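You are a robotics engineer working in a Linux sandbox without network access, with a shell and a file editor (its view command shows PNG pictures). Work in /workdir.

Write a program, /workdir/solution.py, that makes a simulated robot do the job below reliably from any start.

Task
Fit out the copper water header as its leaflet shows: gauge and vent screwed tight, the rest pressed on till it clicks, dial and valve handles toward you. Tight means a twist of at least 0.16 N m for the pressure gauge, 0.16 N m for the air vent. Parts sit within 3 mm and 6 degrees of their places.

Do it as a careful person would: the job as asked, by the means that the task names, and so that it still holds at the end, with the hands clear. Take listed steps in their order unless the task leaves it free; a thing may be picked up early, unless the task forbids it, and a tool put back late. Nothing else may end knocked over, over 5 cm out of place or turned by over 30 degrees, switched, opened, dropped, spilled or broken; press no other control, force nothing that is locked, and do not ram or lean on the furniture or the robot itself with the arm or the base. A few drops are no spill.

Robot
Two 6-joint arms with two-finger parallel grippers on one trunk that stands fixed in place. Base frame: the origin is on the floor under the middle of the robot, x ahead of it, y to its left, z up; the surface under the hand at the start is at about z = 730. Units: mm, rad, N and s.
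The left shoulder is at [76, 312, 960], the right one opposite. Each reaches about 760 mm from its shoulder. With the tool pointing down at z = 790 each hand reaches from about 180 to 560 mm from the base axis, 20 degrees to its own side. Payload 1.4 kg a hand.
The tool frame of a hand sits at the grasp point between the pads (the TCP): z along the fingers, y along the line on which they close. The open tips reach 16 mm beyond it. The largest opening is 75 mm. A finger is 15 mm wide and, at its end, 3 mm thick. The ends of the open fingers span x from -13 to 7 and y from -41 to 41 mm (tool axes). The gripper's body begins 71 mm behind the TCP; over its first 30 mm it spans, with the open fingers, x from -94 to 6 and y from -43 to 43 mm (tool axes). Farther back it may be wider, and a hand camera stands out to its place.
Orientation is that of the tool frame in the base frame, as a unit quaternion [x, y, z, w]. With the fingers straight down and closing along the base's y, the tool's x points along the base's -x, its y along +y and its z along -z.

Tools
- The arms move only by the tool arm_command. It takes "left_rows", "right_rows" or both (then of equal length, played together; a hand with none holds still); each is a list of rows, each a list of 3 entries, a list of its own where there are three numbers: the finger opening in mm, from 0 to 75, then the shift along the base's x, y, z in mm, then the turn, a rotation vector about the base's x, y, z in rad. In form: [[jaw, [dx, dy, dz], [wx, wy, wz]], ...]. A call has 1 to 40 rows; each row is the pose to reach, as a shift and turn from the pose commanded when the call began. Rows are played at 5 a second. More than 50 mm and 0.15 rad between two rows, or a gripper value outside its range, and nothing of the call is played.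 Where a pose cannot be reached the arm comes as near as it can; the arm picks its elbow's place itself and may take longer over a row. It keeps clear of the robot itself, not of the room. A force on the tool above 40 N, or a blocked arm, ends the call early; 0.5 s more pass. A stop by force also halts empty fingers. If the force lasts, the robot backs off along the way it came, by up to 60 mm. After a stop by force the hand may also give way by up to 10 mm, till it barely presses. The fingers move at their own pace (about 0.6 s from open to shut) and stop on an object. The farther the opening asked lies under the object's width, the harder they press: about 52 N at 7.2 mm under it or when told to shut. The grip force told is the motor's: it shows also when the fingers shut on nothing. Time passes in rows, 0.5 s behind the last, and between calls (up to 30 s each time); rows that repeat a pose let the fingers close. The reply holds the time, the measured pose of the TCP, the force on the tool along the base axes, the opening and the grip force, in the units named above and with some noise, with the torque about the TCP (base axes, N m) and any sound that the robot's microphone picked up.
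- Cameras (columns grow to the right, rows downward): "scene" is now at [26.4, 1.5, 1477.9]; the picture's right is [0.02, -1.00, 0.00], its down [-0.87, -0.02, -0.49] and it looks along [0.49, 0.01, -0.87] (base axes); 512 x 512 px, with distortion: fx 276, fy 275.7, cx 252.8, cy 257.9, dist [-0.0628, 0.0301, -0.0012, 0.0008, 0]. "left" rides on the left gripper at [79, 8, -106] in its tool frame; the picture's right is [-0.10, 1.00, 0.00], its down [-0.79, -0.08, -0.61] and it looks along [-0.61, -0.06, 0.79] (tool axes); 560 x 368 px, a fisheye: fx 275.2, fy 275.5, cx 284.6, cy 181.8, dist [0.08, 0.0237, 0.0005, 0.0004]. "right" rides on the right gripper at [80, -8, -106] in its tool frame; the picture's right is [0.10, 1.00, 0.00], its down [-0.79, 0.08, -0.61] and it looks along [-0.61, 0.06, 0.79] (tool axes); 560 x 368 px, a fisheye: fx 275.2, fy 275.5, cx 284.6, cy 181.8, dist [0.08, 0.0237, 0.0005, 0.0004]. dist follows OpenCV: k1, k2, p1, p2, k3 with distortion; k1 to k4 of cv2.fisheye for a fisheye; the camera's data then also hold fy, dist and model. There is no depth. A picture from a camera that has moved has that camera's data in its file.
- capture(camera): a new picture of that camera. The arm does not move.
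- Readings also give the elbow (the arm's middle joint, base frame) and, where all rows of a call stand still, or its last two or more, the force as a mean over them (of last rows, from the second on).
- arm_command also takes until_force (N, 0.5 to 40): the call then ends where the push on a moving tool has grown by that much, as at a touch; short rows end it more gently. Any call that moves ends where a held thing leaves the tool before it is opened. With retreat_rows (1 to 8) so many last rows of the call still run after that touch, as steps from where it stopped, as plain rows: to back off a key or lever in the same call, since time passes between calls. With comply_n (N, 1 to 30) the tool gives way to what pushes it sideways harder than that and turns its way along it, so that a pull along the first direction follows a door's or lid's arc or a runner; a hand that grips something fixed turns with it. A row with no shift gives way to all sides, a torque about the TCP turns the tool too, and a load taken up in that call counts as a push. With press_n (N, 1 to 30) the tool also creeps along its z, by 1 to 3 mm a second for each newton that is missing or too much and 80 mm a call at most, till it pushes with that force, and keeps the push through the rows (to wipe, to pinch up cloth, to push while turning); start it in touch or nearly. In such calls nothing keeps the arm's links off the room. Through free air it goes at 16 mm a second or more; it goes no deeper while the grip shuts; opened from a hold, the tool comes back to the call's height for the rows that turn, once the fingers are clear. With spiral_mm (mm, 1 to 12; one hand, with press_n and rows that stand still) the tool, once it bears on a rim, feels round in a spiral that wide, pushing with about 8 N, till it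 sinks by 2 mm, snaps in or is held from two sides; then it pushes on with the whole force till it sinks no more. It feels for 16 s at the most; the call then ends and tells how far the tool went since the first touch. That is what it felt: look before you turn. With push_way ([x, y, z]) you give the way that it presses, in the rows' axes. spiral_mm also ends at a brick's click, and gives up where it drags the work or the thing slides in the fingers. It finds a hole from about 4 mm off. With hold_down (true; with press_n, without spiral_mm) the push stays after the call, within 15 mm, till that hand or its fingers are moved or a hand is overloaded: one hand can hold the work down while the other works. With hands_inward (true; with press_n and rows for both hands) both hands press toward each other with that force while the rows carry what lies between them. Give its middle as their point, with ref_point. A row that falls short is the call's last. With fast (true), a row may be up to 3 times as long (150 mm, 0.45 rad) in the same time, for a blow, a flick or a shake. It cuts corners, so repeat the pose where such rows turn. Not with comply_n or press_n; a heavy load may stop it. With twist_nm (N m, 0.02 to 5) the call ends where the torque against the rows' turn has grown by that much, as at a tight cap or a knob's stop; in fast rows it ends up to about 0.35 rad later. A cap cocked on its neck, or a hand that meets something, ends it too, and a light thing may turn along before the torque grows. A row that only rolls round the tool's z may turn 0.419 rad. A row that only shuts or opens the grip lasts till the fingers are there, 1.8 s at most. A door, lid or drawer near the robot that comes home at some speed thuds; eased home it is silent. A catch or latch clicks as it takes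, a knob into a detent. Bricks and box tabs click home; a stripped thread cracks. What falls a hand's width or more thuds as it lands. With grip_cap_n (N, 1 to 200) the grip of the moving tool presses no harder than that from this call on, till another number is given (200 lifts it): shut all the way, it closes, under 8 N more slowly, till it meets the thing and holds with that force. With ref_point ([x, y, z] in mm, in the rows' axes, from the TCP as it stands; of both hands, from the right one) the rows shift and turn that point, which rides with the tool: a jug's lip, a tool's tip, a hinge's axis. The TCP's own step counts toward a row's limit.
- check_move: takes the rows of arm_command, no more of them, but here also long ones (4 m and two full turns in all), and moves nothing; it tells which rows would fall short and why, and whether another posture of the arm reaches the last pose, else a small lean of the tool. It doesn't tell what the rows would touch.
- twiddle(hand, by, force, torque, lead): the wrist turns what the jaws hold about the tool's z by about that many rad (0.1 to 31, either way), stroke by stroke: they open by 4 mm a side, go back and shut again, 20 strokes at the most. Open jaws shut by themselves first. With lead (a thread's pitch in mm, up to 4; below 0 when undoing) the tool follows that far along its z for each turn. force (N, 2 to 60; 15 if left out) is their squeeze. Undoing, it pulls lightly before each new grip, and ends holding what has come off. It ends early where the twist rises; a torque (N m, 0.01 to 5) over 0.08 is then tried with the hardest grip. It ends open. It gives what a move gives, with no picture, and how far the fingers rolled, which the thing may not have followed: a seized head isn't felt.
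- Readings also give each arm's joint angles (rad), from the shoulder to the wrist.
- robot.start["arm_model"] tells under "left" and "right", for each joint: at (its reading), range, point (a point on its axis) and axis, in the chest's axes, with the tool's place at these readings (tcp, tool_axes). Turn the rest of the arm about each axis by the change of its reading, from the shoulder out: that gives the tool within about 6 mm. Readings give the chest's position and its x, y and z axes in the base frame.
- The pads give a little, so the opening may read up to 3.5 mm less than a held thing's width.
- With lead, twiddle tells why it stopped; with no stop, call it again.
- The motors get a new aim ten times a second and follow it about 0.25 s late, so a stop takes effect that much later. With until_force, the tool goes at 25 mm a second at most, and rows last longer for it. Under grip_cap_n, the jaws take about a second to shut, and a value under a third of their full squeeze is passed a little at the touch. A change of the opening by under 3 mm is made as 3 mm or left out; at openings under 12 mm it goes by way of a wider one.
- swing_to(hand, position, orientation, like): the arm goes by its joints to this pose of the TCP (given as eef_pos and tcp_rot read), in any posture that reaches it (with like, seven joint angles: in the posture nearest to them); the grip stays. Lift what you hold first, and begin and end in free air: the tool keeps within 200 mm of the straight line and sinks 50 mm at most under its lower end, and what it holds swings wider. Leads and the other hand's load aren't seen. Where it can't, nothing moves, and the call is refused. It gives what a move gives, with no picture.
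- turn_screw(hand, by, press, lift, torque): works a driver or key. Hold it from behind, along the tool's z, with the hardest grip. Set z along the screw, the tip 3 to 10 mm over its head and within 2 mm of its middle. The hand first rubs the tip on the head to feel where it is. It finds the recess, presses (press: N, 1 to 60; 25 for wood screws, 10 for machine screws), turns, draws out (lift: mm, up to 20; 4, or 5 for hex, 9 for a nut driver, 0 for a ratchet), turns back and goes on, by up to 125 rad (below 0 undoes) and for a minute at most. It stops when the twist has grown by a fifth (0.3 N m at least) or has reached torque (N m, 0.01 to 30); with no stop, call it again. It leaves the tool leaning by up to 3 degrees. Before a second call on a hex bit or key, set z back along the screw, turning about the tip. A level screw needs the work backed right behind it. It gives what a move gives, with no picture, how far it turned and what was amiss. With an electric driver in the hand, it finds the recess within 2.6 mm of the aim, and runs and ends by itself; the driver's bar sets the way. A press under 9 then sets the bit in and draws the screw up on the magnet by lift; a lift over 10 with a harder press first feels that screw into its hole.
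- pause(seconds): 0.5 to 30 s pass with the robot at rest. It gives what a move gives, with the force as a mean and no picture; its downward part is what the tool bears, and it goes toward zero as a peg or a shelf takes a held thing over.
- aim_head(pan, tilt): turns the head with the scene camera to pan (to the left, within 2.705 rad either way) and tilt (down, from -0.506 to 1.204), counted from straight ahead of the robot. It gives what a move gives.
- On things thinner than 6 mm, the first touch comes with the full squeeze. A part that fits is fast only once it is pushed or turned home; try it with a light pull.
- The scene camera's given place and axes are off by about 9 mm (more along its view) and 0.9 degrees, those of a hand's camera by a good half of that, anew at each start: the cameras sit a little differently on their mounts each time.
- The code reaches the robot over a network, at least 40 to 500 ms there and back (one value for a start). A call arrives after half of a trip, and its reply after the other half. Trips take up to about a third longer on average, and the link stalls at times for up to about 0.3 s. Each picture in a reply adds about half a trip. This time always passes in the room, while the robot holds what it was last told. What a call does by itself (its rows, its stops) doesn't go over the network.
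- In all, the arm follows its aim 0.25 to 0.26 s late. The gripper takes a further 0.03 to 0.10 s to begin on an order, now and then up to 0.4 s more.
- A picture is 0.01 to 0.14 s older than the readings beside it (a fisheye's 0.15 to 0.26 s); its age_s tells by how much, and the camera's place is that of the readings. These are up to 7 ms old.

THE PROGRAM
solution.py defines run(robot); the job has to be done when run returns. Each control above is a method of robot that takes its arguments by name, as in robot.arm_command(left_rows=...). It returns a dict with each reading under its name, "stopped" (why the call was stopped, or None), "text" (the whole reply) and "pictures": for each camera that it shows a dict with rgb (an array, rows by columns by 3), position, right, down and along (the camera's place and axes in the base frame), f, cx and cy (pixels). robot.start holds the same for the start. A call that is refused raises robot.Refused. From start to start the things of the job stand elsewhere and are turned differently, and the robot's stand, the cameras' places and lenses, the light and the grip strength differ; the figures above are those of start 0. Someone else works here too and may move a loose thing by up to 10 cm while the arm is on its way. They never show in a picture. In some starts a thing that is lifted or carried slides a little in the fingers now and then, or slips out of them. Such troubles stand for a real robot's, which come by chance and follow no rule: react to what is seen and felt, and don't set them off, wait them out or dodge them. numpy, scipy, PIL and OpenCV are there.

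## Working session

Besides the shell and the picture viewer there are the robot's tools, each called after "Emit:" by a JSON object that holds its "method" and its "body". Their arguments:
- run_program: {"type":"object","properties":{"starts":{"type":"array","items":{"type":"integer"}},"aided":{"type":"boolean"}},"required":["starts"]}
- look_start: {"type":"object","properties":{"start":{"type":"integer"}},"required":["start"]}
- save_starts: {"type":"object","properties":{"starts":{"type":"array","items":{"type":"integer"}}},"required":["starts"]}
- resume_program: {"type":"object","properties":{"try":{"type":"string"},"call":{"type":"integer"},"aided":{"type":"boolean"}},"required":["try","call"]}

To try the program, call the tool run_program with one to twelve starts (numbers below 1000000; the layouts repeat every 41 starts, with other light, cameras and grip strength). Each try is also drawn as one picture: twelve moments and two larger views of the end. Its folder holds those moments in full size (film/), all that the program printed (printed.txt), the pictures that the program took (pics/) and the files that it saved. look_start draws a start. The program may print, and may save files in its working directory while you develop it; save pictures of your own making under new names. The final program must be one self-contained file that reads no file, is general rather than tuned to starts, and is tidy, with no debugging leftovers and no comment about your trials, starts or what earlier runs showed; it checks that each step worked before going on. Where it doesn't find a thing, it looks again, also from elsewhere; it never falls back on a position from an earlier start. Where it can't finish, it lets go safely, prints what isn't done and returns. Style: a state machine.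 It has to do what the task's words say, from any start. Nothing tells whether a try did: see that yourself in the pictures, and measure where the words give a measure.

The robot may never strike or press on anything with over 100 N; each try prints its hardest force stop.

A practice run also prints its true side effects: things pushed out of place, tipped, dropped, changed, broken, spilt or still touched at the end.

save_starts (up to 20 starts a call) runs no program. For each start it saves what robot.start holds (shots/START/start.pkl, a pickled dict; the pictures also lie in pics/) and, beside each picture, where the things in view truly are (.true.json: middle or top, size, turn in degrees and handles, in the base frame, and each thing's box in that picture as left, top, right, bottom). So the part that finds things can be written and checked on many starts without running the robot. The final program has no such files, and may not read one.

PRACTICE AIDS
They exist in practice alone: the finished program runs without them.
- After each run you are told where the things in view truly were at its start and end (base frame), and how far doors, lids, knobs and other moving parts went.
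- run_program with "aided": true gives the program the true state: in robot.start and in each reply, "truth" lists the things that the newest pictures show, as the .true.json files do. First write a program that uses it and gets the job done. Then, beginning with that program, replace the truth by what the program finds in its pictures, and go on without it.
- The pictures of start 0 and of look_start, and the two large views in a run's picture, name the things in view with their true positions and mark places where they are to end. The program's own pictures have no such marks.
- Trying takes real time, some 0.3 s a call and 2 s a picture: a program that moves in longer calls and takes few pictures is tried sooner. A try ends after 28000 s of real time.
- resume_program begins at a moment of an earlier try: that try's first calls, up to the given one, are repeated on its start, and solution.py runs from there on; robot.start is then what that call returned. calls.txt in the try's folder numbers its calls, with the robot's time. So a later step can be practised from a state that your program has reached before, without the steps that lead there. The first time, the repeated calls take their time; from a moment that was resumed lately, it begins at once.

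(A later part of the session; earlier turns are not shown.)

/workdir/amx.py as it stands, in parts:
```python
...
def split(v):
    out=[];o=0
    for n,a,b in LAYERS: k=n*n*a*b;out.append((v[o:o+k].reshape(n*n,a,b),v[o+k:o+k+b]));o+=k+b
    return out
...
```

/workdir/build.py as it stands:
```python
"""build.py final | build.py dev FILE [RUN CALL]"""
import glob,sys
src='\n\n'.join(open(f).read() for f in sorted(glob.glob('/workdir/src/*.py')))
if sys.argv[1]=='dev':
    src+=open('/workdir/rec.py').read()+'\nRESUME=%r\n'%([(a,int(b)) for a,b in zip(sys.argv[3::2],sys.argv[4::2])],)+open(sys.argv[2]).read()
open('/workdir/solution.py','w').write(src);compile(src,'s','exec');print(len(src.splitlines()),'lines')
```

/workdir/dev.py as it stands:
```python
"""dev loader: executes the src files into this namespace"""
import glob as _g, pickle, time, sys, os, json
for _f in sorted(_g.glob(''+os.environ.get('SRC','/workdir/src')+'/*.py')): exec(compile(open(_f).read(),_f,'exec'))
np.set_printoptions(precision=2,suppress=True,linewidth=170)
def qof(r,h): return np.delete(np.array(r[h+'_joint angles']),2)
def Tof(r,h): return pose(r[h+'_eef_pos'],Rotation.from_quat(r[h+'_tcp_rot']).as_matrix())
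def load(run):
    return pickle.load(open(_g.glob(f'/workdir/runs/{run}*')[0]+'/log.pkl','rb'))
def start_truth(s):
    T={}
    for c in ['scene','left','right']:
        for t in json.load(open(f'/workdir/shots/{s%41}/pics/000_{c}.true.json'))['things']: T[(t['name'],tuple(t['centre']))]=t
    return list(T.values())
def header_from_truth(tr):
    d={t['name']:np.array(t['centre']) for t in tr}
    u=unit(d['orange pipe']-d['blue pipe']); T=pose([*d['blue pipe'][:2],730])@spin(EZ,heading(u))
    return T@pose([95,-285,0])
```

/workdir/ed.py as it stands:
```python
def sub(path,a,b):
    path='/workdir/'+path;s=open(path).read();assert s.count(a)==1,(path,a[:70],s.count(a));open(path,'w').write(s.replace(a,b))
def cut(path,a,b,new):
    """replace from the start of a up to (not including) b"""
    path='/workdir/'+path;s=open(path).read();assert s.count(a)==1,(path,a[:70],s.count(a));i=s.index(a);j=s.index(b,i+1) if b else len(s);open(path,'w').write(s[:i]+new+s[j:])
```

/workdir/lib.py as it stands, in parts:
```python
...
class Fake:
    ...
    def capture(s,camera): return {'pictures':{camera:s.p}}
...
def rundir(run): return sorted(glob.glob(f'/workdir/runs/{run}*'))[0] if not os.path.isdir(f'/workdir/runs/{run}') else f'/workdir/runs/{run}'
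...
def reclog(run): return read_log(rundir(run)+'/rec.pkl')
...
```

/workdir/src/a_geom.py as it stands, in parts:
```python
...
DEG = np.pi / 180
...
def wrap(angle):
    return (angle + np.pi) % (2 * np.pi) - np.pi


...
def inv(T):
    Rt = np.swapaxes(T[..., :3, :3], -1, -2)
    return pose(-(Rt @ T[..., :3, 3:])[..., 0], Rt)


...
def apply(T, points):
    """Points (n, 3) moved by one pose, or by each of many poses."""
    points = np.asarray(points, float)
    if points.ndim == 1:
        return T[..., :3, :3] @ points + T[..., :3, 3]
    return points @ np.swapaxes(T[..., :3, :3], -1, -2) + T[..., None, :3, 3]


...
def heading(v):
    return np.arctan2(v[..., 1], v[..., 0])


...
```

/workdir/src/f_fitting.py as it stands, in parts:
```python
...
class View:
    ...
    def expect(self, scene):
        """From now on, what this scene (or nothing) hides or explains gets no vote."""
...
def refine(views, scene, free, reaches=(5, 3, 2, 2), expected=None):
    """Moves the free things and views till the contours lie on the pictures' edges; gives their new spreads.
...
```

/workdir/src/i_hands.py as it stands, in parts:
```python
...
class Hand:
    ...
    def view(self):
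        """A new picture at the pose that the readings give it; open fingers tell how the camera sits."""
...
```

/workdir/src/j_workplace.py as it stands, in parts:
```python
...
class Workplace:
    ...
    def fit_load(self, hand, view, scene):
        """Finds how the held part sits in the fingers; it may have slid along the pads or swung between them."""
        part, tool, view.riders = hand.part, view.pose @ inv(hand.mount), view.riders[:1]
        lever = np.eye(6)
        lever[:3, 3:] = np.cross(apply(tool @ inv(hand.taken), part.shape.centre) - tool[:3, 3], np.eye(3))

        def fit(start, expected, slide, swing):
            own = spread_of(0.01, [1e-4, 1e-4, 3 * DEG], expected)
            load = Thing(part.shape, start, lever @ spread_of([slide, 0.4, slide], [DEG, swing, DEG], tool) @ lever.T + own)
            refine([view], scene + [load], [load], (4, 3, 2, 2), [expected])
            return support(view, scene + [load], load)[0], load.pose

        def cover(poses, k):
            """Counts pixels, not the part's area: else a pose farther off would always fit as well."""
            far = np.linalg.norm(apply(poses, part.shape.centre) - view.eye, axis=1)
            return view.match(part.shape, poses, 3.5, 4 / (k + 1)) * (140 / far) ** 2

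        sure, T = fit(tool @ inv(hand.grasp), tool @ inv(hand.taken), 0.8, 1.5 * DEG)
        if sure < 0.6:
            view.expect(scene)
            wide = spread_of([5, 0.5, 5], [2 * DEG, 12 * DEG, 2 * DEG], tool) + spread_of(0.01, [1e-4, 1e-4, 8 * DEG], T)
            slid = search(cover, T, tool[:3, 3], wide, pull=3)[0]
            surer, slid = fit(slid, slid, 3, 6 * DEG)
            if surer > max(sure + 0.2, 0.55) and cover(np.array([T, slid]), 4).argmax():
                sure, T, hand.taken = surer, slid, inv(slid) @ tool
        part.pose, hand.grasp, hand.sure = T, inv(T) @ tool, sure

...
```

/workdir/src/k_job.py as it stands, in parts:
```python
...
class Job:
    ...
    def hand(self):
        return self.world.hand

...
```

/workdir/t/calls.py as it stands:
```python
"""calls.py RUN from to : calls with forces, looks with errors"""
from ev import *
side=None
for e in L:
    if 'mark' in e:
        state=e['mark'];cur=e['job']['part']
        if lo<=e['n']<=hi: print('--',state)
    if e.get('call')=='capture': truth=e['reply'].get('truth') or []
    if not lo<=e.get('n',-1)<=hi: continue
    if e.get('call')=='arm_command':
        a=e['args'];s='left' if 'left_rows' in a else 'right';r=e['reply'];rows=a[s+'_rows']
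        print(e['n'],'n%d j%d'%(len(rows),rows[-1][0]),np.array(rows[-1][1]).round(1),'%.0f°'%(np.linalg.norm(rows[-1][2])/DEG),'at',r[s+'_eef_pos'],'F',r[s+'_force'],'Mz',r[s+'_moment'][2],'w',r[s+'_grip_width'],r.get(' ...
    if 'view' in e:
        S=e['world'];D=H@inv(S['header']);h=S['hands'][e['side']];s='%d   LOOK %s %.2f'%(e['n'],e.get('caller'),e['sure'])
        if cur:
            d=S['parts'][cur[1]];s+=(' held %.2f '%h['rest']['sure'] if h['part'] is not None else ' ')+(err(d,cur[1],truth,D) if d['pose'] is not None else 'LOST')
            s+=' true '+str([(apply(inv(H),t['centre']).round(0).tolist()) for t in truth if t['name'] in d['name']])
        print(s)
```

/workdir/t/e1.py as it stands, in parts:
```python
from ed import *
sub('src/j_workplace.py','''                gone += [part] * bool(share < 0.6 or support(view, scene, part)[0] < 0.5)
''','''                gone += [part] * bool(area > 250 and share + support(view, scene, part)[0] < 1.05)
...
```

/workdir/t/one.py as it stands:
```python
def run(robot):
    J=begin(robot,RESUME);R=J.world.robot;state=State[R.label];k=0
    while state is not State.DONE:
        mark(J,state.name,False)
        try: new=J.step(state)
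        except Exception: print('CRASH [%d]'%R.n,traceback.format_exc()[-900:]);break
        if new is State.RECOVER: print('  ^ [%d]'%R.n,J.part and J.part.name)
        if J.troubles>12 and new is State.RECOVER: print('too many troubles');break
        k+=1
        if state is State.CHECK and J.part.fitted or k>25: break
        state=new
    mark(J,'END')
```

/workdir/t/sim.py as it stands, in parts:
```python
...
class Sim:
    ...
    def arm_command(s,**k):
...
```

```bash
cd /workdir; cat > /tmp/e.py <<'EOF'
from ed import *
sub('src/j_workplace.py','''        def fit(start, expected, slide, swing):''','''        def fit(start, expected, slide, swing, reaches=(4, 3, 2, 2)):''')
sub('src/j_workplace.py','''            refine([view], scene + [load], [load], (4, 3, 2, 2), [expected])''','''            refine([view], scene + [load], [load], reaches, [expected])''')
sub('src/j_workplace.py','''        if sure < 0.6:
            view.expect(scene)''','''        surer, slid = fit(T, tool @ inv(hand.taken), 2.5, 5 * DEG, (9, 6, 4, 3, 2, 2))
        if surer > sure + 0.06:
            sure, T, hand.taken = surer, slid, inv(slid) @ tool
        if sure < 0.6:
            view.expect(scene)''')
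EOF
PYTHONPATH=. ./py /tmp/e.py; ./py build.py dev t/one.py 049_start256 81 049_start281 61 045_start155 56 048_start263 61; ls data | wc -l; df -h /workdir | tail -1; (nohup nice -n 10 ./py train2.py 100 0.0025 2 m3.pkl m4.pkl > tr4.txt 2>&1 &)
```

```text
3912 lines
10813
/dev/vda        252G   22G   61G  26% /
```

Emit:
{"method": "resume_program", "body": {"try": "049_start256", "call": 81, "aided": true}}

```text
start 256: the program ran to its end; ended at 484 s after 126 calls; force stops 0; side effects: none; picture: runs/053_start256/film.png
truly, at the start (base frame, mm): red valve middle [404.0, -38.0, 742.0], turned -9.0 degrees; red pipe middle [465.0, 215.0, 781.0], turned 90.0 degrees; blue valve middle [276.0, -10.0, 741.0], turned 144.0 degrees; blue pipe middle [365.0, 215.0, 781.0], turned 90.0 degrees; white valve middle [374.0, -137.0, 741.0], turned -19.0 degrees; white pipe middle [415.0, 215.0, 781.0], turned 90.0 degrees; orange valve middle [522.0, 31.0, 741.0], turned 8.0 degrees; orange pipe middle [515.0, 215.0, 781.0], turned 90.0 degrees; stop cap middle [282.0, -84.0, 745.0], turned -78.0 degrees; stop cap middle [320.0, -254.0, 745.0], turned -57.0 degrees; pressure gauge middle [526.0, -56.0, 741.0], turned -173.0 degrees; air vent middle [428.0, -306.0, 757.0], turned 130.0 degrees; clear cover middle [320.0, 507.0, 746.0], turned -90.0 degrees; thumb nut middle [355.0, 335.0, 737.0], turned 90.0 degrees; turntable base middle [435.0, 507.0, 758.0], turned -90.0 degrees; thumb nut middle [425.0, 335.0, 737.0], turned 90.0 degrees
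truly, at the end (base frame, mm): red valve middle [404.0, -38.0, 742.0], turned -9.0 degrees; red pipe middle [465.0, 215.0, 781.0], turned 90.0 degrees; blue valve middle [276.0, -10.0, 741.0], turned 144.0 degrees; blue pipe middle [365.0, 215.0, 781.0], turned 90.0 degrees; white valve middle [374.0, -137.0, 741.0], turned -19.0 degrees; white pipe middle [415.0, 215.0, 781.0], turned 90.0 degrees; orange valve middle [522.0, 31.0, 741.0], turned 8.0 degrees; orange pipe middle [515.0, 215.0, 781.0], turned 90.0 degrees; stop cap middle [282.0, -84.0, 745.0], turned -78.0 degrees; stop cap middle [320.0, -254.0, 745.0], turned -57.0 degrees; pressure gauge middle [460.0, 120.0, 823.0], turned -90.0 degrees; air vent middle [428.0, -306.0, 757.0], turned 130.0 degrees; red crank middle [535.0, 327.0, 745.0], turned -90.0 degrees; thumb nut middle [425.0, 335.0, 737.0], turned 90.0 degrees; thumb nut middle [355.0, 335.0, 737.0], turned 90.0 degrees; leaflet middle [734.0, -118.0, 863.0], turned -86.0 degrees
resume ('049_start256', 81) 236.1
[81] SET_ON t=236 real=8 cpu=8 pics=0
[100] CHOOSE t=272 real=77 cpu=11 pics=3
[100] SCREW t=272 real=77 cpu=11 pics=3
[207] CHECK t=483 real=420 cpu=20 pics=14
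[207] END t=483 real=420 cpu=20 pics=14
```

Emit:
{"method": "resume_program", "body": {"try": "049_start281", "call": 61, "aided": true}}

```text
start 281: the program ran to its end; ended at 951 s after 366 calls; force stops 0; side effects: none; picture: runs/054_start281/film.png
truly, at the start (base frame, mm): red valve middle [306.0, 127.0, 741.0], turned 21.0 degrees; red pipe middle [465.0, 315.0, 781.0], turned 90.0 degrees; blue valve middle [524.0, -68.0, 741.0], turned -9.0 degrees; blue pipe middle [365.0, 315.0, 781.0], turned 90.0 degrees; white valve middle [576.0, 102.0, 741.0], turned -24.0 degrees; white pipe middle [415.0, 315.0, 781.0], turned 90.0 degrees; orange valve middle [333.0, -158.0, 741.0], turned 7.0 degrees; orange pipe middle [515.0, 315.0, 781.0], turned 90.0 degrees; stop cap middle [262.0, -67.0, 745.0], turned -111.0 degrees; stop cap middle [347.0, -87.0, 745.0], turned -68.0 degrees; pressure gauge middle [359.0, -11.0, 741.0], turned -9.0 degrees; air vent middle [589.0, -53.0, 746.0], turned 26.0 degrees; thumb nut middle [355.0, 435.0, 737.0], turned 90.0 degrees; thumb nut middle [425.0, 435.0, 737.0], turned 90.0 degrees; red crank middle [535.0, 428.0, 745.0], turned -90.0 degrees
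truly, at the end (base frame, mm): red valve middle [306.0, 126.0, 741.0], turned 21.0 degrees; red pipe middle [465.0, 315.0, 781.0], turned 90.0 degrees; blue valve middle [524.0, -68.0, 741.0], turned -9.0 degrees; blue pipe middle [365.0, 315.0, 781.0], turned 90.0 degrees; white valve middle [576.0, 102.0, 741.0], turned -24.0 degrees; white pipe middle [415.0, 315.0, 781.0], turned 90.0 degrees; orange valve middle [333.0, -158.0, 741.0], turned 7.0 degrees; orange pipe middle [515.0, 315.0, 781.0], turned 90.0 degrees; stop cap middle [262.0, -67.0, 745.0], turned -111.0 degrees; stop cap middle [347.0, -87.0, 745.0], turned -68.0 degrees; pressure gauge middle [460.0, 220.0, 823.0], turned -91.0 degrees; air vent middle [589.0, -53.0, 746.0], turned 26.0 degrees; red crank middle [535.0, 428.0, 745.0], turned -90.0 degrees; thumb nut middle [425.0, 435.0, 737.0], turned 90.0 degrees; thumb nut middle [355.0, 435.0, 737.0], turned 90.0 degrees; green gear middle [570.0, 545.0, 760.0], turned -50.0 degrees
resume ('049_start281', 61) 175.1
[61] SET_ON t=175 real=8 cpu=8 pics=0
[81] CHOOSE t=214 real=92 cpu=11 pics=4
[81] SEEK t=214 real=92 cpu=11 pics=4
[85] CHOOSE t=223 real=107 cpu=13 pics=6
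[85] SCREW t=223 real=107 cpu=13 pics=6
[201] CHECK t=463 real=464 cpu=22 pics=17
[201] CHOOSE t=463 real=464 cpu=22 pics=17
[201] UNSCREW t=463 real=464 cpu=22 pics=17
[289] CHOOSE t=669 real=756 cpu=32 pics=28
[289] PICK t=669 real=756 cpu=33 pics=28
[298] CARRY t=686 real=783 cpu=35 pics=31
[300] SET_ON t=690 real=793 cpu=36 pics=32
[320] CHOOSE t=723 real=867 cpu=42 pics=37
[320] SCREW t=723 real=867 cpu=42 pics=37
[427] CHECK t=951 real=1167 cpu=49 pics=48
[427] END t=951 real=1167 cpu=49 pics=48
```

```bash
cd /workdir; ./py t/calls.py 054_start281 61 100; ./py t/calls.py 054_start281 306 330;  ./py t/calls.py 053_start256 86 108
```

```text
-- SET_ON
62 n4 j0 [  0.4   1.5 -19. ] 1° at [460.6, 216.6, 862.5] F [0.5, -0.4, -0.5] Mz -0.01 w 21.4  
63 n2 j0 [-0.9  1.  -1.9] 0° at [460.0, 218.2, 859.8] F [0.6, -0.9, -0.8] Mz 0.01 w 21.4  
64 n2 j0 [-0.3 -0.7  0.8] 0° at [459.8, 217.7, 859.8] F [-2.3, 0.1, 0.0] Mz -0.03 w 21.4  
65   LOOK watch_load 0.91 held 0.80 [ 0.71 -0.57 -1.08] tilt 1.1/0.0 yaw -0.2 foot 70 true [[0.0, 192.0, 107.0]]
66 n2 j0 [-0.8 -1.   0.6] 2° at [458.5, 217.2, 859.1] F [6.0, -2.1, -2.0] Mz 0.0 w 21.4  
67 n2 j0 [ 0.6 -0.3  1.3] 1° at [459.5, 217.4, 860.6] F [-0.1, 0.1, -1.0] Mz 0.04 w 21.4  
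68   LOOK watch_load 0.89 held 0.80 [-0.16 -0.34 -1.56] tilt 0.3/1.0 yaw -0.1 foot 70 true [[0.0, 190.0, 108.0]]
69 n2 j0 [-0.   0.  -3.3] 0° at [458.8, 217.5, 857.8] F [1.5, -1.1, -0.7] Mz -0.02 w 21.4  
70 n2 j0 [ 0.5 -0.1 -3.3] 0° at [459.5, 216.8, 856.3] F [-0.8, 0.4, -0.7] Mz -0.01 w 21.4  
71 n2 j0 [-0.   0.4 -3.3] 0° at [459.7, 216.8, 852.8] F [-0.2, 0.2, 0.5] Mz -0.02 w 21.4  
72 n25 j0 [ 0. -0.  0.] 0° at [459.7, 217.9, 851.1] F [2.5, -1.4, 0.4] Mz -0.02 w 21.4  
73   LOOK start_thread 0.91 held 0.95 [-0.08  0.48 -1.5 ] tilt 0.5/0.0 yaw 0.0 foot 61 true [[0.0, 190.0, 98.0]]
74 n2 j0 [-0.  -0.  -2.4] 0° at [459.7, 218.0, 850.7] F [0.5, -1.4, 2.0] Mz 0.05 w 21.4  
75 n2 j0 [-0.  -0.1 -2.4] 0° at [459.7, 218.5, 850.1] F [2.1, -1.0, 5.3] Mz 0.01 w 21.4  
76 n2 j0 [-0.  -0.5 -2.4] 0° at [459.8, 217.6, 849.6] F [-2.4, 0.6, 7.1] Mz 0.0 w 21.4  
77 n2 j0 [-0.1  0.2 -2.4] 0° at [459.4, 217.7, 849.1] F [1.1, -1.7, 13.6] Mz 0.01 w 21.4  
78 n3 j0 [-0.1  0.9  8.3] 1° at [459.5, 217.7, 850.6] F [-0.6, -0.4, -0.1] Mz -0.04 w 21.4  
79 n2 j35 [0. 0. 0.] 0° at [458.7, 217.9, 850.1] F [0.2, 0.3, -0.3] Mz 0.0 w 35.3  
80 n5 j35 [-0.4 -5.4 44.8] 0° at [458.2, 214.8, 893.4] F [-0.4, 0.5, -0.7] Mz -0.06 w 35.3  
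81   LOOK let_go 0.94 [-0.44 -1.16 -0.47] tilt 0.7/0.0 yaw 0.6 foot 61 true [[0.0, 191.0, 98.0]]
-- CHOOSE
-- SEEK
82 n7 j75 [17.8 98.8 57.3] 32° at [477.9, 312.7, 953.9] F [-4.2, 0.3, -1.5] Mz 0.01 w 75.0  
83   LOOK look_at 0.77 LOST true [[5.0, 285.0, 51.0]]
84 n18 j75 [-31.8   2.7 -86.4] 101° at [443.8, 314.4, 866.4] F [-0.8, 0.1, 0.0] Mz 0.01 w 75.0  
85   LOOK look_at 0.88 LOST true [[5.0, 285.0, 51.0]]
-- CHOOSE
-- SCREW
86 n10 j70 [ 15.2 -95.2  30.7] 39° at [458.4, 218.5, 896.9] F [-3.3, 0.9, -0.1] Mz 0.01 w 70.1  
87   LOOK follow 0.97 [-0.25 -0.87 -0.64] tilt 0.7/0.0 yaw 0.4 foot 61 true [[0.0, 191.0, 98.0]]
88 n4 j70 [  1.1   0.3 -29.4] 1° at [460.0, 219.4, 867.6] F [1.7, 0.7, 0.1] Mz -0.05 w 70.1  
89   LOOK follow 0.98 [-0.35 -0.6  -0.54] tilt 0.9/0.0 yaw 0.3 foot 61 true [[0.0, 191.0, 98.0]]
90 n3 j70 [ -0.4   0.5 -15.2] 0° at [461.2, 219.9, 854.1] F [-0.4, 0.2, 0.4] Mz 0.01 w 70.1  
91 n2 j70 [-1.6 -0.1 -1.7] 0° at [458.3, 220.5, 851.4] F [3.1, -1.2, -1.2] Mz 0.02 w 70.1  
92 n2 j70 [ 1.2 -0.8  0.9] 0° at [460.2, 220.5, 853.0] F [-2.0, 0.5, -0.1] Mz 0.0 w 70.1  
93 n2 j0 [ 0.  0. -0.] 0° at [460.3, 220.3, 853.2] F [2.8, -0.5, 1.0] Mz -0.01 w 46.8  
94 n2 j0 [ 0.2 -0.8 -4.6] 1° at [460.8, 219.5, 851.6] F [-2.8, 1.4, 7.2] Mz -0.02 w 46.8  
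95 n16 j0 [ 0.9 -2.   1. ] 102° at [460.4, 216.3, 852.6] F [-2.9, 0.2, 5.4] Mz 0.01 w 46.8  
96 n2 j0 [-0.2 -0.6  3.9] 0° at [460.8, 216.4, 853.3] F [0.1, 0.2, 0.4] Mz -0.01 w 46.8  
97 n2 j70 [ 0. -0.  0.] 0° at [460.8, 216.5, 852.9] F [0.2, -0.2, 1.1] Mz 0.0 w 69.8  
98 n22 j70 [-1.3  2.7 -0.9] 146° at [459.3, 218.8, 851.3] F [4.3, -0.8, 0.2] Mz -0.02 w 69.8  
99 n6 j70 [-0.2 -0.3  0.3] 33° at [459.4, 218.4, 850.4] F [3.5, -0.6, -0.1] Mz 0.0 w 69.8  
100 n2 j70 [-0.5  0.3  1.6] 0° at [459.4, 218.2, 852.8] F [1.5, -0.6, -0.2] Mz -0.08 w 69.8  
306   LOOK watch_load 0.89 held 0.87 [-0.55 -0.14 -1.16] tilt 0.7/1.0 yaw 0.6 foot 69 true [[0.0, 191.0, 107.0]]
307 n2 j0 [ 0.7 -0.7  0.7] 1° at [461.5, 217.4, 861.4] F [-0.2, 0.3, -1.2] Mz -0.06 w 21.4  
308   LOOK watch_load 0.88 held 0.88 [ 0.52 -0.31 -1.68] tilt 0.1/1.0 yaw 0.6 foot 71 true [[0.0, 190.0, 109.0]]
309 n2 j0 [ 0.   0.  -3.3] 0° at [461.8, 217.8, 858.7] F [-0.3, 0.5, 1.0] Mz 0.01 w 21.4  
310 n2 j0 [-0.2 -0.4 -3.3] 0° at [461.5, 216.7, 854.9] F [-0.8, 0.8, -0.3] Mz -0.03 w 21.4  
311 n2 j0 [ 0.1  0.3 -3.3] 0° at [461.1, 217.8, 851.0] F [0.5, -0.1, -0.7] Mz -0.01 w 21.4  
312 n25 j0 [ 0. -0.  0.] 0° at [461.1, 217.3, 850.8] F [-0.2, 0.2, 1.5] Mz -0.01 w 21.4  
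313   LOOK start_thread 0.94 held 0.90 [ 0.03 -0.04 -1.05] tilt 1.0/0.0 yaw 1.0 foot 61 true [[0.0, 190.0, 98.0]]
314 n2 j0 [-0.  -0.  -2.4] 0° at [461.0, 217.5, 850.1] F [1.6, -0.6, 6.7] Mz -0.01 w 21.4  
315 n2 j0 [ 0.1 -0.2 -2.4] 0° at [461.1, 218.1, 850.0] F [3.0, -1.1, 9.0] Mz -0.01 w 21.4  
316 n2 j0 [ 0.  -0.7 -2.4] 0° at [460.7, 217.2, 849.4] F [2.7, 0.7, 11.9] Mz -0.02 w 21.4  
317 n2 j0 [-0.5  1.   5.9] 0° at [461.0, 217.7, 850.5] F [-1.4, -0.5, -0.3] Mz 0.01 w 21.4  
318 n2 j35 [ 0. -0.  0.] 0° at [460.2, 217.6, 850.3] F [0.1, 0.0, -1.3] Mz -0.01 w 35.3  
319 n5 j35 [-0.6  6.4 44.6] 0° at [461.4, 224.0, 894.6] F [-0.4, 0.8, -0.8] Mz 0.01 w 35.3  
320   LOOK let_go 0.91 [ 0.14  0.35 -0.66] tilt 0.4/0.0 yaw -0.1 foot 61 true [[0.0, 190.0, 98.0]]
-- CHOOSE
-- SCREW
321 n16 j70 [-1.4 -4.3  2.4] 90° at [460.0, 219.7, 896.8] F [-3.6, 0.0, -1.5] Mz -0.05 w 70.4  
322   LOOK follow 0.97 [-0.32  0.12 -1.03] tilt 0.5/0.0 yaw 0.0 foot 61 true [[0.0, 190.0, 98.0]]
323 n4 j70 [ -0.7  -0.8 -29.3] 1° at [459.4, 219.5, 868.7] F [0.4, 0.3, 1.3] Mz 0.0 w 70.4  
324   LOOK follow 0.97 [-0.4   0.11 -0.68] tilt 0.8/0.0 yaw 0.2 foot 61 true [[0.0, 190.0, 98.0]]
325 n3 j70 [ -0.7  -1.8 -16.6] 0° at [458.4, 217.4, 851.2] F [0.6, 0.1, 1.0] Mz -0.03 w 70.4  
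326 n2 j0 [-0.  0.  0.] 0° at [458.2, 217.5, 850.8] F [-3.9, 1.3, 0.2] Mz 0.0 w 47.1  
327 n2 j0 [ 1.1  0.5 -4.4] 1° at [458.6, 218.2, 850.0] F [-3.6, 1.8, 4.4] Mz 0.04 w 47.1  
328 n16 j0 [ 0.9 -1.6  0.7] 100° at [460.7, 217.5, 850.7] F [0.7, 0.0, 6.5] Mz 0.06 w 47.1  
329 n2 j0 [0.  0.9 2.2] 1° at [461.1, 218.4, 851.2] F [-1.4, 1.2, 2.8] Mz 0.0 w 47.1  
330 n2 j70 [-0.  0.  0.] 0° at [461.0, 218.0, 851.2] F [-0.3, -0.1, 1.7] Mz 0.0 w 70.1  
86 n2 j0 [1.1 0.9 1.3] 0° at [458.6, 123.5, 853.1] F [-0.2, 0.2, -1.5] Mz 0.02 w 46.9  
87   LOOK watch_load 0.75 held 0.88 [ 0.01 -0.66 -0.87] tilt 0.2/1.0 yaw 0.3 foot 69 true [[0.0, 191.0, 107.0]]
88 n2 j0 [-0.  -0.  -3.3] 0° at [459.1, 123.8, 851.8] F [0.7, -0.4, -0.7] Mz -0.01 w 46.9  
89 n2 j0 [-0.4 -0.2 -3.3] 0° at [459.1, 123.3, 848.7] F [-0.4, -0.1, -0.1] Mz -0.01 w 46.9  
90 n2 j0 [-0.5  0.2 -3.3] 0° at [457.8, 122.9, 845.3] F [0.9, 0.0, 0.4] Mz -0.01 w 46.9  
91 n25 j0 [ 0. -0. -0.] 0° at [459.0, 122.8, 844.7] F [3.1, -1.6, -0.7] Mz 0.0 w 46.9  
92   LOOK start_thread 0.76 held 0.92 [ 0.27 -0.19 -0.57] tilt 0.7/0.0 yaw -0.3 foot 61 true [[0.0, 190.0, 98.0]]
93 n2 j0 [-0.  -0.  -2.4] 0° at [458.9, 122.9, 844.2] F [3.8, -2.6, 2.9] Mz -0.01 w 46.9  
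94 n2 j0 [ 0.1 -0.1 -2.4] 0° at [458.6, 122.8, 843.8] F [3.0, -0.7, 5.5] Mz -0.02 w 46.9  
95 n2 j0 [ 0.3  0.  -2.4] 0° at [459.0, 123.7, 842.8] F [-1.3, 0.5, 8.8] Mz -0.01 w 46.9  
96 n2 j0 [-0.  -0.7 -2.4] 0° at [458.7, 123.2, 842.3] F [-2.1, 0.2, 13.1] Mz 0.01 w 46.9  
97 n3 j0 [0.8 0.3 8.7] 0° at [459.1, 122.8, 844.3] F [-6.6, 2.6, -2.4] Mz -0.02 w 46.9  
98 n2 j60 [-0.  0.  0.] 0° at [458.9, 122.8, 844.4] F [-0.9, 0.4, -0.1] Mz -0.03 w 61.2  
99 n5 j60 [-6.1  0.4 44.6] 0° at [454.1, 123.6, 887.3] F [-1.0, 0.0, -0.5] Mz -0.01 w 61.2  
100   LOOK let_go 0.94 [ 0.38 -0.31 -0.97] tilt 1.6/0.0 yaw -0.7 foot 61 true [[0.0, 190.0, 98.0]]
-- CHOOSE
-- SCREW
101 n5 j70 [ 5.6 -1.9  6.5] 15° at [459.4, 122.2, 895.8] F [-4.0, 0.1, -0.3] Mz 0.02 w 70.2  
102   LOOK follow 0.94 [ 0.43 -0.06 -1.47] tilt 1.1/0.0 yaw -0.4 foot 61 true [[0.0, 190.0, 98.0]]
103 n4 j70 [ -0.2   1.2 -30.9] 0° at [460.2, 122.8, 866.2] F [0.2, -0.2, 0.8] Mz 0.05 w 70.2  
104   LOOK follow 0.96 [ 0.41 -0.05 -1.24] tilt 1.0/0.0 yaw -0.5 foot 61 true [[0.0, 190.0, 98.0]]
105 n3 j70 [ -1.    0.6 -16.5] 0° at [459.3, 123.0, 849.3] F [-0.2, -0.4, 0.9] Mz 0.03 w 70.2  
106 n2 j0 [-0. -0.  0.] 0° at [459.1, 123.0, 848.9] F [-3.7, 2.3, 0.5] Mz 0.01 w 46.9  
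107 n2 j0 [ 0.3 -0.5 -4.3] 1° at [459.3, 123.5, 848.1] F [-1.5, 1.1, 7.2] Mz 0.0 w 46.9  
108 n18 j0 [-0.7  2.5 -1.6] 116° at [459.8, 125.6, 845.4] F [3.1, -1.9, 7.3] Mz 0.04 w 46.9  
```

```bash
cd /workdir; cp solution.py /tmp/sol_dev.py; cat > solution.py <<'EOF'
import numpy as np
def run(robot):
    def go(rows,label):
        r=robot.arm_command(left_rows=[[0,list(map(float,d)),[0,0,0]] for d in rows])
        print(label,r['left_eef_pos'],r['left_force'],r['stopped'],r.get('heard'))
        return r
    def see():
        r=robot.capture(camera='left');print('   ',[(t['centre'],t['yaw'],t['tilt']) for t in r['truth'] if 'gauge' in t['name']])
    see()
    for k in range(3): go([[0,0,2]]*2,'up')
    see()
    for k in range(6):
        if go([[0,0,-2.4]]*2,'down')['left_force'][2]>7: break
    s=np.sqrt(np.arange(1,25)/24)
    go([[2*a*np.cos(6*np.pi*a),2*a*np.sin(6*np.pi*a),0] for a in s]+[[0,0,0]],'dither')
    see()
    for k in range(7): go([[0,0,2]]*2,'up')
    see()
EOF
wc -l runs/054_start281/calls.txt; sed -n 1,3p runs/054_start281/calls.txt; sed -n 76,80p runs/054_start281/calls.txt
```

```text
427 runs/054_start281/calls.txt
1 7.8 s arm_command
2 13.3 s arm_command
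3 14.8 s aim_head
76 207.3 s arm_command
77 208.6 s arm_command
78 210.1 s arm_command
79 211.6 s arm_command
80 213.5 s arm_command
```

Emit:
{"method": "resume_program", "body": {"try": "054_start281", "call": 78, "aided": true}}

```text
start 281: the program ran to its end; ended at 238 s after 20 calls; force stops 0; side effects: wm gauge is still touched; picture: runs/055_start281/film.png
truly, at the start (base frame, mm): red valve middle [306.0, 127.0, 741.0], turned 21.0 degrees; red pipe middle [465.0, 315.0, 781.0], turned 90.0 degrees; blue valve middle [524.0, -68.0, 741.0], turned -9.0 degrees; blue pipe middle [365.0, 315.0, 781.0], turned 90.0 degrees; white valve middle [576.0, 102.0, 741.0], turned -24.0 degrees; white pipe middle [415.0, 315.0, 781.0], turned 90.0 degrees; orange valve middle [333.0, -158.0, 741.0], turned 7.0 degrees; orange pipe middle [515.0, 315.0, 781.0], turned 90.0 degrees; stop cap middle [262.0, -67.0, 745.0], turned -111.0 degrees; stop cap middle [347.0, -87.0, 745.0], turned -68.0 degrees; pressure gauge middle [359.0, -11.0, 741.0], turned -9.0 degrees; air vent middle [589.0, -53.0, 746.0], turned 26.0 degrees; thumb nut middle [355.0, 435.0, 737.0], turned 90.0 degrees; thumb nut middle [425.0, 435.0, 737.0], turned 90.0 degrees; red crank middle [535.0, 428.0, 745.0], turned -90.0 degrees
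truly, at the end (base frame, mm): red valve middle [306.0, 126.0, 741.0], turned 21.0 degrees; red pipe middle [465.0, 315.0, 781.0], turned 90.0 degrees; blue valve middle [524.0, -68.0, 741.0], turned -9.0 degrees; blue pipe middle [365.0, 315.0, 781.0], turned 90.0 degrees; white valve middle [576.0, 102.0, 741.0], turned -24.0 degrees; white pipe middle [415.0, 315.0, 781.0], turned 90.0 degrees; orange valve middle [333.0, -158.0, 741.0], turned 7.0 degrees; orange pipe middle [515.0, 315.0, 781.0], turned 90.0 degrees; stop cap middle [262.0, -67.0, 745.0], turned -111.0 degrees; stop cap middle [347.0, -87.0, 745.0], turned -68.0 degrees; pressure gauge middle [459.0, 221.0, 835.0], turned -90.0 degrees; air vent middle [589.0, -53.0, 746.0], turned 26.0 degrees; thumb nut middle [355.0, 435.0, 737.0], turned 90.0 degrees; turntable base middle [435.0, 608.0, 758.0], turned -90.0 degrees; leaflet middle [739.0, -82.0, 863.0], turned -90.0 degrees; clear cover middle [320.0, 608.0, 746.0], turned -90.0 degrees
    [([460.0, 221.0, 828.0], -90.0, 0)]
up [459.6, 217.6, 851.5] [-1.4, 0.4, -1.0] None None
up [459.3, 218.2, 852.1] [0.8, 1.1, -1.8] None None
up [460.1, 217.9, 854.6] [-0.8, -0.7, -0.7] None None
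    [([460.0, 221.0, 832.0], -90.0, 0)]
down [459.5, 218.4, 853.2] [1.8, -0.1, -1.1] None None
down [459.5, 218.2, 851.6] [0.7, -1.5, -0.5] None None
down [459.6, 217.9, 850.6] [3.0, -0.3, 2.9] None None
down [459.6, 218.1, 850.1] [3.8, -1.6, 6.5] None None
down [459.5, 218.2, 849.8] [2.8, -0.5, 10.6] None None
dither [459.8, 218.1, 849.8] [1.5, -0.2, 9.1] None None
    [([460.0, 221.0, 828.0], -90.0, 0)]
up [459.8, 217.8, 850.1] [0.8, -0.9, 6.4] None None
up [459.7, 217.9, 850.3] [-2.4, -0.3, 3.4] None None
up [459.6, 217.3, 851.3] [-2.9, 0.5, 0.2] None None
up [459.5, 217.9, 852.4] [-1.6, 0.8, -1.6] None None
up [459.4, 218.0, 854.1] [-1.8, 0.1, -1.8] None None
up [458.9, 217.6, 856.6] [0.5, -0.5, -1.7] None None
up [458.4, 217.4, 858.0] [-0.9, 0.5, -2.4] None None
    [([459.0, 221.0, 835.0], -90.0, 0)]
```

Emit:
{"method": "resume_program", "body": {"try": "053_start256", "call": 97, "aided": true}}

```text
start 256: the program ran to its end; ended at 293 s after 20 calls; force stops 0; side effects: wm gauge is still touched; picture: runs/056_start256/film.png
truly, at the start (base frame, mm): red valve middle [404.0, -38.0, 742.0], turned -9.0 degrees; red pipe middle [465.0, 215.0, 781.0], turned 90.0 degrees; blue valve middle [276.0, -10.0, 741.0], turned 144.0 degrees; blue pipe middle [365.0, 215.0, 781.0], turned 90.0 degrees; white valve middle [374.0, -137.0, 741.0], turned -19.0 degrees; white pipe middle [415.0, 215.0, 781.0], turned 90.0 degrees; orange valve middle [522.0, 31.0, 741.0], turned 8.0 degrees; orange pipe middle [515.0, 215.0, 781.0], turned 90.0 degrees; stop cap middle [282.0, -84.0, 745.0], turned -78.0 degrees; stop cap middle [320.0, -254.0, 745.0], turned -57.0 degrees; pressure gauge middle [526.0, -56.0, 741.0], turned -173.0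 degrees; air vent middle [428.0, -306.0, 757.0], turned 130.0 degrees; clear cover middle [320.0, 507.0, 746.0], turned -90.0 degrees; thumb nut middle [355.0, 335.0, 737.0], turned 90.0 degrees; turntable base middle [435.0, 507.0, 758.0], turned -90.0 degrees; thumb nut middle [425.0, 335.0, 737.0], turned 90.0 degrees
truly, at the end (base frame, mm): red valve middle [404.0, -38.0, 742.0], turned -9.0 degrees; red pipe middle [465.0, 215.0, 781.0], turned 90.0 degrees; blue valve middle [276.0, -10.0, 741.0], turned 144.0 degrees; blue pipe middle [365.0, 215.0, 781.0], turned 90.0 degrees; white valve middle [374.0, -137.0, 741.0], turned -19.0 degrees; white pipe middle [415.0, 215.0, 781.0], turned 90.0 degrees; orange valve middle [522.0, 31.0, 741.0], turned 8.0 degrees; orange pipe middle [515.0, 215.0, 781.0], turned 90.0 degrees; stop cap middle [282.0, -84.0, 745.0], turned -78.0 degrees; stop cap middle [320.0, -254.0, 745.0], turned -57.0 degrees; pressure gauge middle [461.0, 120.0, 833.0], turned -89.0 degrees; air vent middle [428.0, -306.0, 757.0], turned 130.0 degrees; thumb nut middle [425.0, 335.0, 737.0], turned 90.0 degrees; red crank middle [535.0, 327.0, 745.0], turned -90.0 degrees; thumb nut middle [355.0, 335.0, 737.0], turned 90.0 degrees; green gear middle [570.0, 445.0, 760.0], turned -50.0 degrees
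    [([460.0, 120.0, 828.0], -89.0, 0)]
up [459.7, 122.8, 844.9] [-3.3, 1.9, -1.3] None None
up [459.9, 122.9, 847.1] [-1.3, 0.7, -2.4] None None
up [460.3, 123.2, 848.7] [-1.2, 0.3, -1.9] None None
    [([461.0, 120.0, 832.0], -89.0, 0)]
down [459.6, 123.2, 847.4] [0.9, -1.0, 0.1] None None
down [459.5, 122.8, 845.4] [0.9, -0.6, -1.0] None None
down [459.3, 123.4, 844.2] [0.7, -0.4, 2.6] None None
down [459.4, 123.6, 843.7] [2.3, -1.4, 5.8] None None
down [459.4, 123.0, 843.1] [0.4, -0.8, 10.0] None None
dither [459.4, 123.1, 843.0] [0.4, -0.2, 11.2] None None
    [([460.0, 120.0, 828.0], -89.0, 0)]
up [459.4, 122.8, 843.3] [-3.4, 1.3, 6.1] None None
up [459.6, 123.4, 843.7] [-4.1, 1.5, 2.4] None None
up [459.7, 123.5, 844.4] [-4.0, 1.3, -0.4] None None
up [459.8, 123.2, 845.3] [-1.7, -0.1, -1.5] None None
up [459.7, 123.0, 846.5] [0.0, 0.5, -2.0] None None
up [459.8, 122.9, 848.1] [-0.5, 0.1, -2.5] None None
up [460.1, 122.9, 849.8] [0.2, -0.4, -1.9] None None
    [([461.0, 120.0, 833.0], -89.0, 0)]
```

```bash
cd /workdir; cat > t/gs2.py <<'EOF'
"""gs2.py RUN... : true place of gauge from start_thread to the first stroke"""
from lib import *
for run in sys.argv[1:]:
    try: L=reclog(run)
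    except Exception as ex: continue
    st=int(rundir(run).split('start')[1]);H=header_from_truth(start_truth(st));info=[];k=0
    for e in L:
        if 'mark' in e: state=e['mark'];cur=e['job']['part']
        if e.get('call')=='capture': truth=e['reply'].get('truth') or []
        if 'view' in e and cur and cur[1]==0:
            t=[t for t in truth if 'gauge' in t['name']]
            if not t: continue
            t=t[0];tw=round(wrap(heading(H[:3,0])-np.pi/2-t['yaw']*DEG)/DEG,1);c=apply(inv(H),t['centre'])-[0,190,98]
            s='%s(%d %d %d|%d %d)'%(e.get('caller')[:2],*np.round(c),t['tilt'],tw)
            if e.get('caller')=='start_thread': info=[last,s]
            elif len(info)<7: info.append(s)
            last=s
            if e.get('caller')=='let_go' and state=='SCREW': print(run,'%4d'%e['n'],'LATE' if tw>8 else '    ',' '.join(info))
EOF
./py t/gs2.py $(ls runs | grep -E "^0(4[5-9]|5[0-4])"); cat tr4.txt
```

```text
045_start125  282      wa(0 0 8|1 -1) st(0 0 0|0 0) le(0 0 0|0 0) fo(0 0 0|0 0) fo(0 0 0|0 0) fo(0 0 0|0 130) fo(0 0 -1|0 -49)
045_start126  274      wa(-1 0 10|1 0) st(0 0 0|0 0) le(0 0 0|0 0) fo(0 0 0|0 0) fo(0 0 0|0 0) fo(0 0 0|0 117) fo(0 0 -1|0 -62)
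045_start137  377      wa(0 0 8|0 -1) st(0 0 0|0 0) le(0 0 0|0 0) fo(0 0 0|0 0) fo(0 0 0|0 0) fo(0 0 0|0 113) fo(0 0 -1|0 -66)
045_start138  213 LATE wa(0 0 8|1 -1) st(0 0 0|0 0) le(0 0 0|0 0) fo(0 0 0|0 0) fo(0 0 0|0 0) fo(0 0 0|0 114) fo(0 0 -1|0 -67)
045_start138  448 LATE wa(0 1 10|1 1) st(0 0 0|0 1) le(0 0 0|0 1) fo(0 0 0|0 1) fo(0 0 0|0 1) fo(0 0 0|0 114) fo(0 0 -1|0 -66)
045_start138  694      wa(-1 0 10|1 1) st(0 0 0|0 2) le(0 0 0|0 2) fo(0 0 0|0 2) fo(0 0 0|0 2) fo(0 0 0|0 114) fo(0 0 -1|0 -67)
045_start146  954 LATE wa(-1 -1 10|1 0) st(0 0 0|0 0) le(0 0 0|0 0) fo(0 0 0|0 0) fo(0 0 0|0 0) fo(0 0 0|0 117) fo(0 0 -1|0 -63)
045_start146 1174      wa(0 0 10|1 0) st(0 0 0|0 0) le(0 0 0|0 0) fo(0 0 0|0 0) fo(0 0 0|0 0) fo(0 0 0|0 117) fo(0 0 -1|0 -63)
045_start148  200      wa(0 0 8|2 0) st(0 0 0|0 0) le(0 0 0|0 1) fo(0 0 0|0 1) fo(0 0 0|0 1) fo(0 0 0|0 110) fo(0 0 -1|0 -70)
045_start149  241      wa(0 0 9|0 1) st(0 0 0|0 0) le(0 0 0|0 0) fo(0 0 0|0 0) fo(0 0 0|0 0) fo(0 0 0|0 113) fo(0 0 -1|0 -67)
045_start155  197 LATE wa(0 0 10|1 -1) st(0 0 0|0 -1) le(0 0 0|0 -1) fo(0 0 0|0 -1) fo(0 0 0|0 -1) fo(0 0 0|0 105) fo(0 0 -1|0 -75)
045_start155  430 LATE wa(1 0 9|0 0) st(0 0 0|0 0) le(0 0 0|0 0) fo(0 0 0|0 0) fo(0 0 0|0 0) fo(0 0 0|0 104) fo(0 0 -1|0 -76)
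045_start155  658 LATE wa(0 0 10|2 1) st(0 0 1|0 1) le(0 0 0|0 1) fo(0 0 0|0 1) fo(0 0 0|0 1) fo(0 0 0|0 105) fo(0 0 -1|0 -76)
045_start155  887      wa(1 0 11|1 1) st(0 0 0|0 1) le(0 0 0|0 2) fo(0 0 0|0 2) fo(0 0 0|0 2) fo(0 0 0|0 104) fo(0 0 -1|0 -77)
045_start161  255      wa(0 0 10|1 0) st(0 0 0|0 0) le(0 0 0|0 0) fo(0 0 0|0 0) fo(0 0 0|0 0) fo(0 0 0|0 117) fo(0 0 -1|0 -63)
048_start251  198      wa(-1 0 10|1 0) st(0 0 0|0 0) le(0 0 0|0 0) fo(0 0 0|0 0) fo(0 0 0|0 0) fo(0 0 0|0 102) fo(0 0 -1|0 -78)
048_start253  217      wa(-1 -1 10|0 0) st(0 0 0|0 -1) le(0 0 0|0 -1) fo(0 0 0|0 -1) fo(0 0 0|0 -1) fo(0 0 0|0 104) fo(0 0 -1|0 -76)
048_start254  182      wa(0 0 9|0 0) st(0 0 0|0 0) le(0 0 0|0 0) fo(0 0 0|0 0) fo(0 0 0|0 0) fo(0 0 0|0 121) fo(0 0 -1|0 -58)
048_start255  208      wa(0 0 9|2 0) st(0 0 0|0 1) le(0 0 0|0 1) fo(0 0 0|0 1) fo(0 0 0|0 1) fo(0 0 0|0 114) fo(0 0 -1|0 -67)
048_start257  188      wa(0 0 8|2 0) st(0 0 0|0 0) le(0 0 0|0 -1) fo(0 0 0|0 -1) fo(0 0 0|0 -1) fo(0 0 0|0 113) fo(0 0 -1|0 -66)
048_start258  194      wa(0 0 9|1 0) st(0 0 0|0 0) le(0 0 0|0 0) fo(0 0 0|0 0) fo(0 0 0|0 0) fo(0 0 0|0 107) fo(0 0 -1|0 -73)
048_start259  182      wa(0 0 9|1 0) st(0 0 0|0 0) le(0 0 0|0 0) fo(0 0 0|0 0) fo(0 0 0|0 0) fo(0 0 0|0 117) fo(0 0 -1|0 -65)
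048_start262  189 LATE wa(0 -1 10|0 0) st(0 0 0|0 0) le(0 0 0|0 0) fo(0 0 0|0 0) fo(0 0 0|0 0) fo(0 0 0|0 103) fo(0 0 -1|0 -77)
048_start262  405      wa(-1 1 9|0 0) st(0 0 0|0 0) le(0 0 0|0 0) fo(0 0 0|0 0) fo(0 0 0|0 0) fo(0 0 0|0 103) fo(0 0 -1|0 -77)
048_start263  196 LATE wa(0 1 9|1 -1) st(0 0 0|0 -1) le(0 0 0|0 -1) fo(0 0 0|0 -1) fo(0 0 0|0 -1) fo(0 0 0|0 114) fo(0 0 -1|0 -66)
048_start263  439      wa(1 0 9|2 0) st(0 0 0|0 0) le(0 0 0|0 0) fo(0 0 0|0 0) fo(0 0 0|0 0) fo(0 0 0|0 114) fo(0 0 -1|0 -66)
048_start265  200      wa(0 1 9|0 0) st(0 0 0|0 0) le(0 0 0|0 0) fo(0 0 0|0 0) fo(0 0 0|0 0) fo(0 0 0|0 112) fo(0 0 -1|0 -69)
048_start268  178      wa(1 0 9|1 0) st(0 0 0|0 0) le(0 0 0|0 0) fo(0 0 0|0 0) fo(0 0 0|0 0) fo(0 0 0|0 105) fo(0 0 -1|0 -75)
048_start270  254      wa(0 1 9|1 0) st(0 0 0|0 0) le(0 0 0|0 1) fo(0 0 0|0 1) fo(0 0 0|0 1) fo(0 0 0|0 72) fo(0 0 0|0 162)
049_start247  501      wa(0 -1 9|2 0) st(0 0 0|0 0) le(0 0 0|0 0) fo(0 0 0|0 0) fo(0 0 0|0 0) fo(0 0 0|0 68) fo(0 0 0|0 159)
049_start256  209 LATE wa(-1 1 8|1 0) st(0 0 0|0 0) le(0 0 0|0 0) fo(0 0 0|0 0) fo(0 0 0|0 0) fo(0 0 0|0 115) fo(0 0 -1|0 -64)
049_start256  470 LATE wa(0 1 11|2 0) st(0 0 1|0 1) le(0 0 0|0 1) fo(0 0 0|0 1) fo(0 0 0|0 1) fo(0 0 0|0 115) fo(0 0 -1|0 -66)
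049_start256  690      wa(1 0 9|1 0) st(0 0 0|0 1) le(0 0 0|0 1) fo(0 0 0|0 1) fo(0 0 0|0 1) fo(0 0 0|0 116) fo(0 0 -1|0 -65)
049_start267  159      wa(-1 0 8|1 0) st(0 0 0|0 0) le(0 0 0|0 0) fo(0 0 0|0 0) fo(0 0 0|0 0) fo(0 0 0|0 138) fo(0 0 -1|0 -43)
049_start273  234      wa(1 0 9|2 0) st(0 0 0|0 0) le(0 0 0|0 0) fo(0 0 0|0 0) fo(0 0 0|0 0) fo(0 0 0|0 117) fo(0 0 -1|0 -65)
049_start274  202      wa(0 0 10|1 0) st(0 0 0|0 0) le(0 0 0|0 -1) fo(0 0 0|0 -1) fo(0 0 0|0 -1) fo(0 0 0|0 104) fo(0 0 -1|0 -75)
049_start276  704      wa(0 0 9|1 0) st(0 0 0|0 0) le(0 0 0|0 0) fo(0 0 0|0 0) fo(0 0 0|0 0) fo(0 0 0|0 117) fo(0 0 -1|0 -63)
049_start279  238      wa(0 0 8|1 0) st(0 0 0|0 0) le(0 0 0|0 0) fo(0 0 0|0 0) fo(0 0 0|0 0) fo(0 0 0|0 112) fo(0 0 -1|0 -68)
049_start280  190      wa(0 0 10|0 1) st(0 0 0|0 1) le(0 0 0|0 1) fo(0 0 0|0 1) fo(0 0 0|0 1) fo(0 0 0|0 131) fo(0 0 -1|0 -49)
049_start281  200 LATE wa(-1 0 10|1 0) st(0 0 1|0 0) le(0 0 0|0 0) fo(0 0 0|0 0) fo(0 0 0|0 0) fo(0 0 0|0 101) fo(0 0 -1|0 -81)
049_start281  435      wa(-1 0 9|1 0) st(0 0 0|0 0) le(0 0 0|0 0) fo(0 0 0|0 0) fo(0 0 0|0 0) fo(0 0 0|0 100) fo(0 0 -1|0 -82)
049_start282  192      wa(-1 0 9|1 0) st(0 0 0|0 0) le(0 0 0|0 0) fo(0 0 0|0 0) fo(0 0 0|0 0) fo(0 0 0|0 114) fo(0 0 -1|0 -66)
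049_start283  187      wa(0 0 8|2 0) st(0 0 0|0 0) le(0 0 0|0 0) fo(0 0 0|0 0) fo(0 0 0|0 0) fo(0 0 0|0 117) fo(0 0 -1|0 -63)
049_start285  207      wa(0 0 10|1 -1) st(0 0 0|0 -1) le(0 0 0|0 -1) fo(0 0 0|0 -1) fo(0 0 0|0 -1) fo(0 0 0|0 104) fo(0 0 -1|0 -76)
050_start256  209 LATE fo(0 0 0|0 0) fo(0 0 0|0 0) fo(0 0 0|0 115) fo(0 0 -1|0 -66) fo(0 0 -2|0 115) fo(0 0 -2|0 -65) fo(0 0 -3|0 115)
050_start256  426      wa(0 0 11|1 1) st(0 0 0|0 1) le(0 0 0|0 1) fo(0 0 0|0 1) fo(0 0 0|0 1) fo(0 0 0|0 115) fo(0 0 -1|0 -66)
051_start281  202 LATE fo(0 0 0|0 0) fo(0 0 0|0 0) fo(0 0 0|0 101) fo(0 0 -1|0 -79) fo(0 0 -2|0 101) fo(0 0 -2|0 -81) fo(0 0 -3|0 99)
051_start281  423      wa(0 -1 9|1 0) st(0 0 0|0 0) le(0 0 0|0 0) fo(0 0 0|0 0) fo(0 0 0|0 0) fo(0 0 0|0 101) fo(0 0 -1|0 -79)
052_start155  199 LATE fo(0 0 0|0 -1) fo(0 0 0|0 -1) fo(0 0 0|0 103) fo(0 0 -1|0 -78) fo(0 0 -2|0 102) fo(0 0 -2|0 -76) fo(0 0 -3|0 104)
052_start155  425      wa(0 1 8|1 -1) st(0 0 0|0 -1) le(0 0 0|0 -1) fo(0 0 0|0 -1) fo(0 0 0|0 -1) fo(0 0 0|0 104) fo(0 0 -1|0 -78)
053_start256  207      wa(0 1 9|1 0) st(0 0 0|0 -1) le(0 0 0|0 -1) fo(0 0 0|0 -1) fo(0 0 0|0 -1) fo(0 0 0|0 116) fo(0 0 -1|0 -65)
054_start281  201 LATE wa(0 0 10|1 0) st(0 0 0|0 0) le(0 1 0|0 0) fo(0 1 0|0 0) fo(0 1 0|0 0) fo(0 0 0|0 101) fo(0 0 -1|0 -81)
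054_start281  427      wa(0 0 11|1 1) st(0 0 0|0 1) le(0 0 0|0 1) fo(0 0 0|0 1) fo(0 0 0|0 1) fo(0 0 0|0 101) fo(0 0 -1|0 -79)
10812 0
2127 0.05 0.2084 
4603 0.10 0.2230 
6663 0.15 0.2085 
8790 0.20 0.2080 
10687 0.25 0.1942 
12845 0.30 0.2087 
15723 0.35 0.1848 
17868 0.40 0.1887 
```

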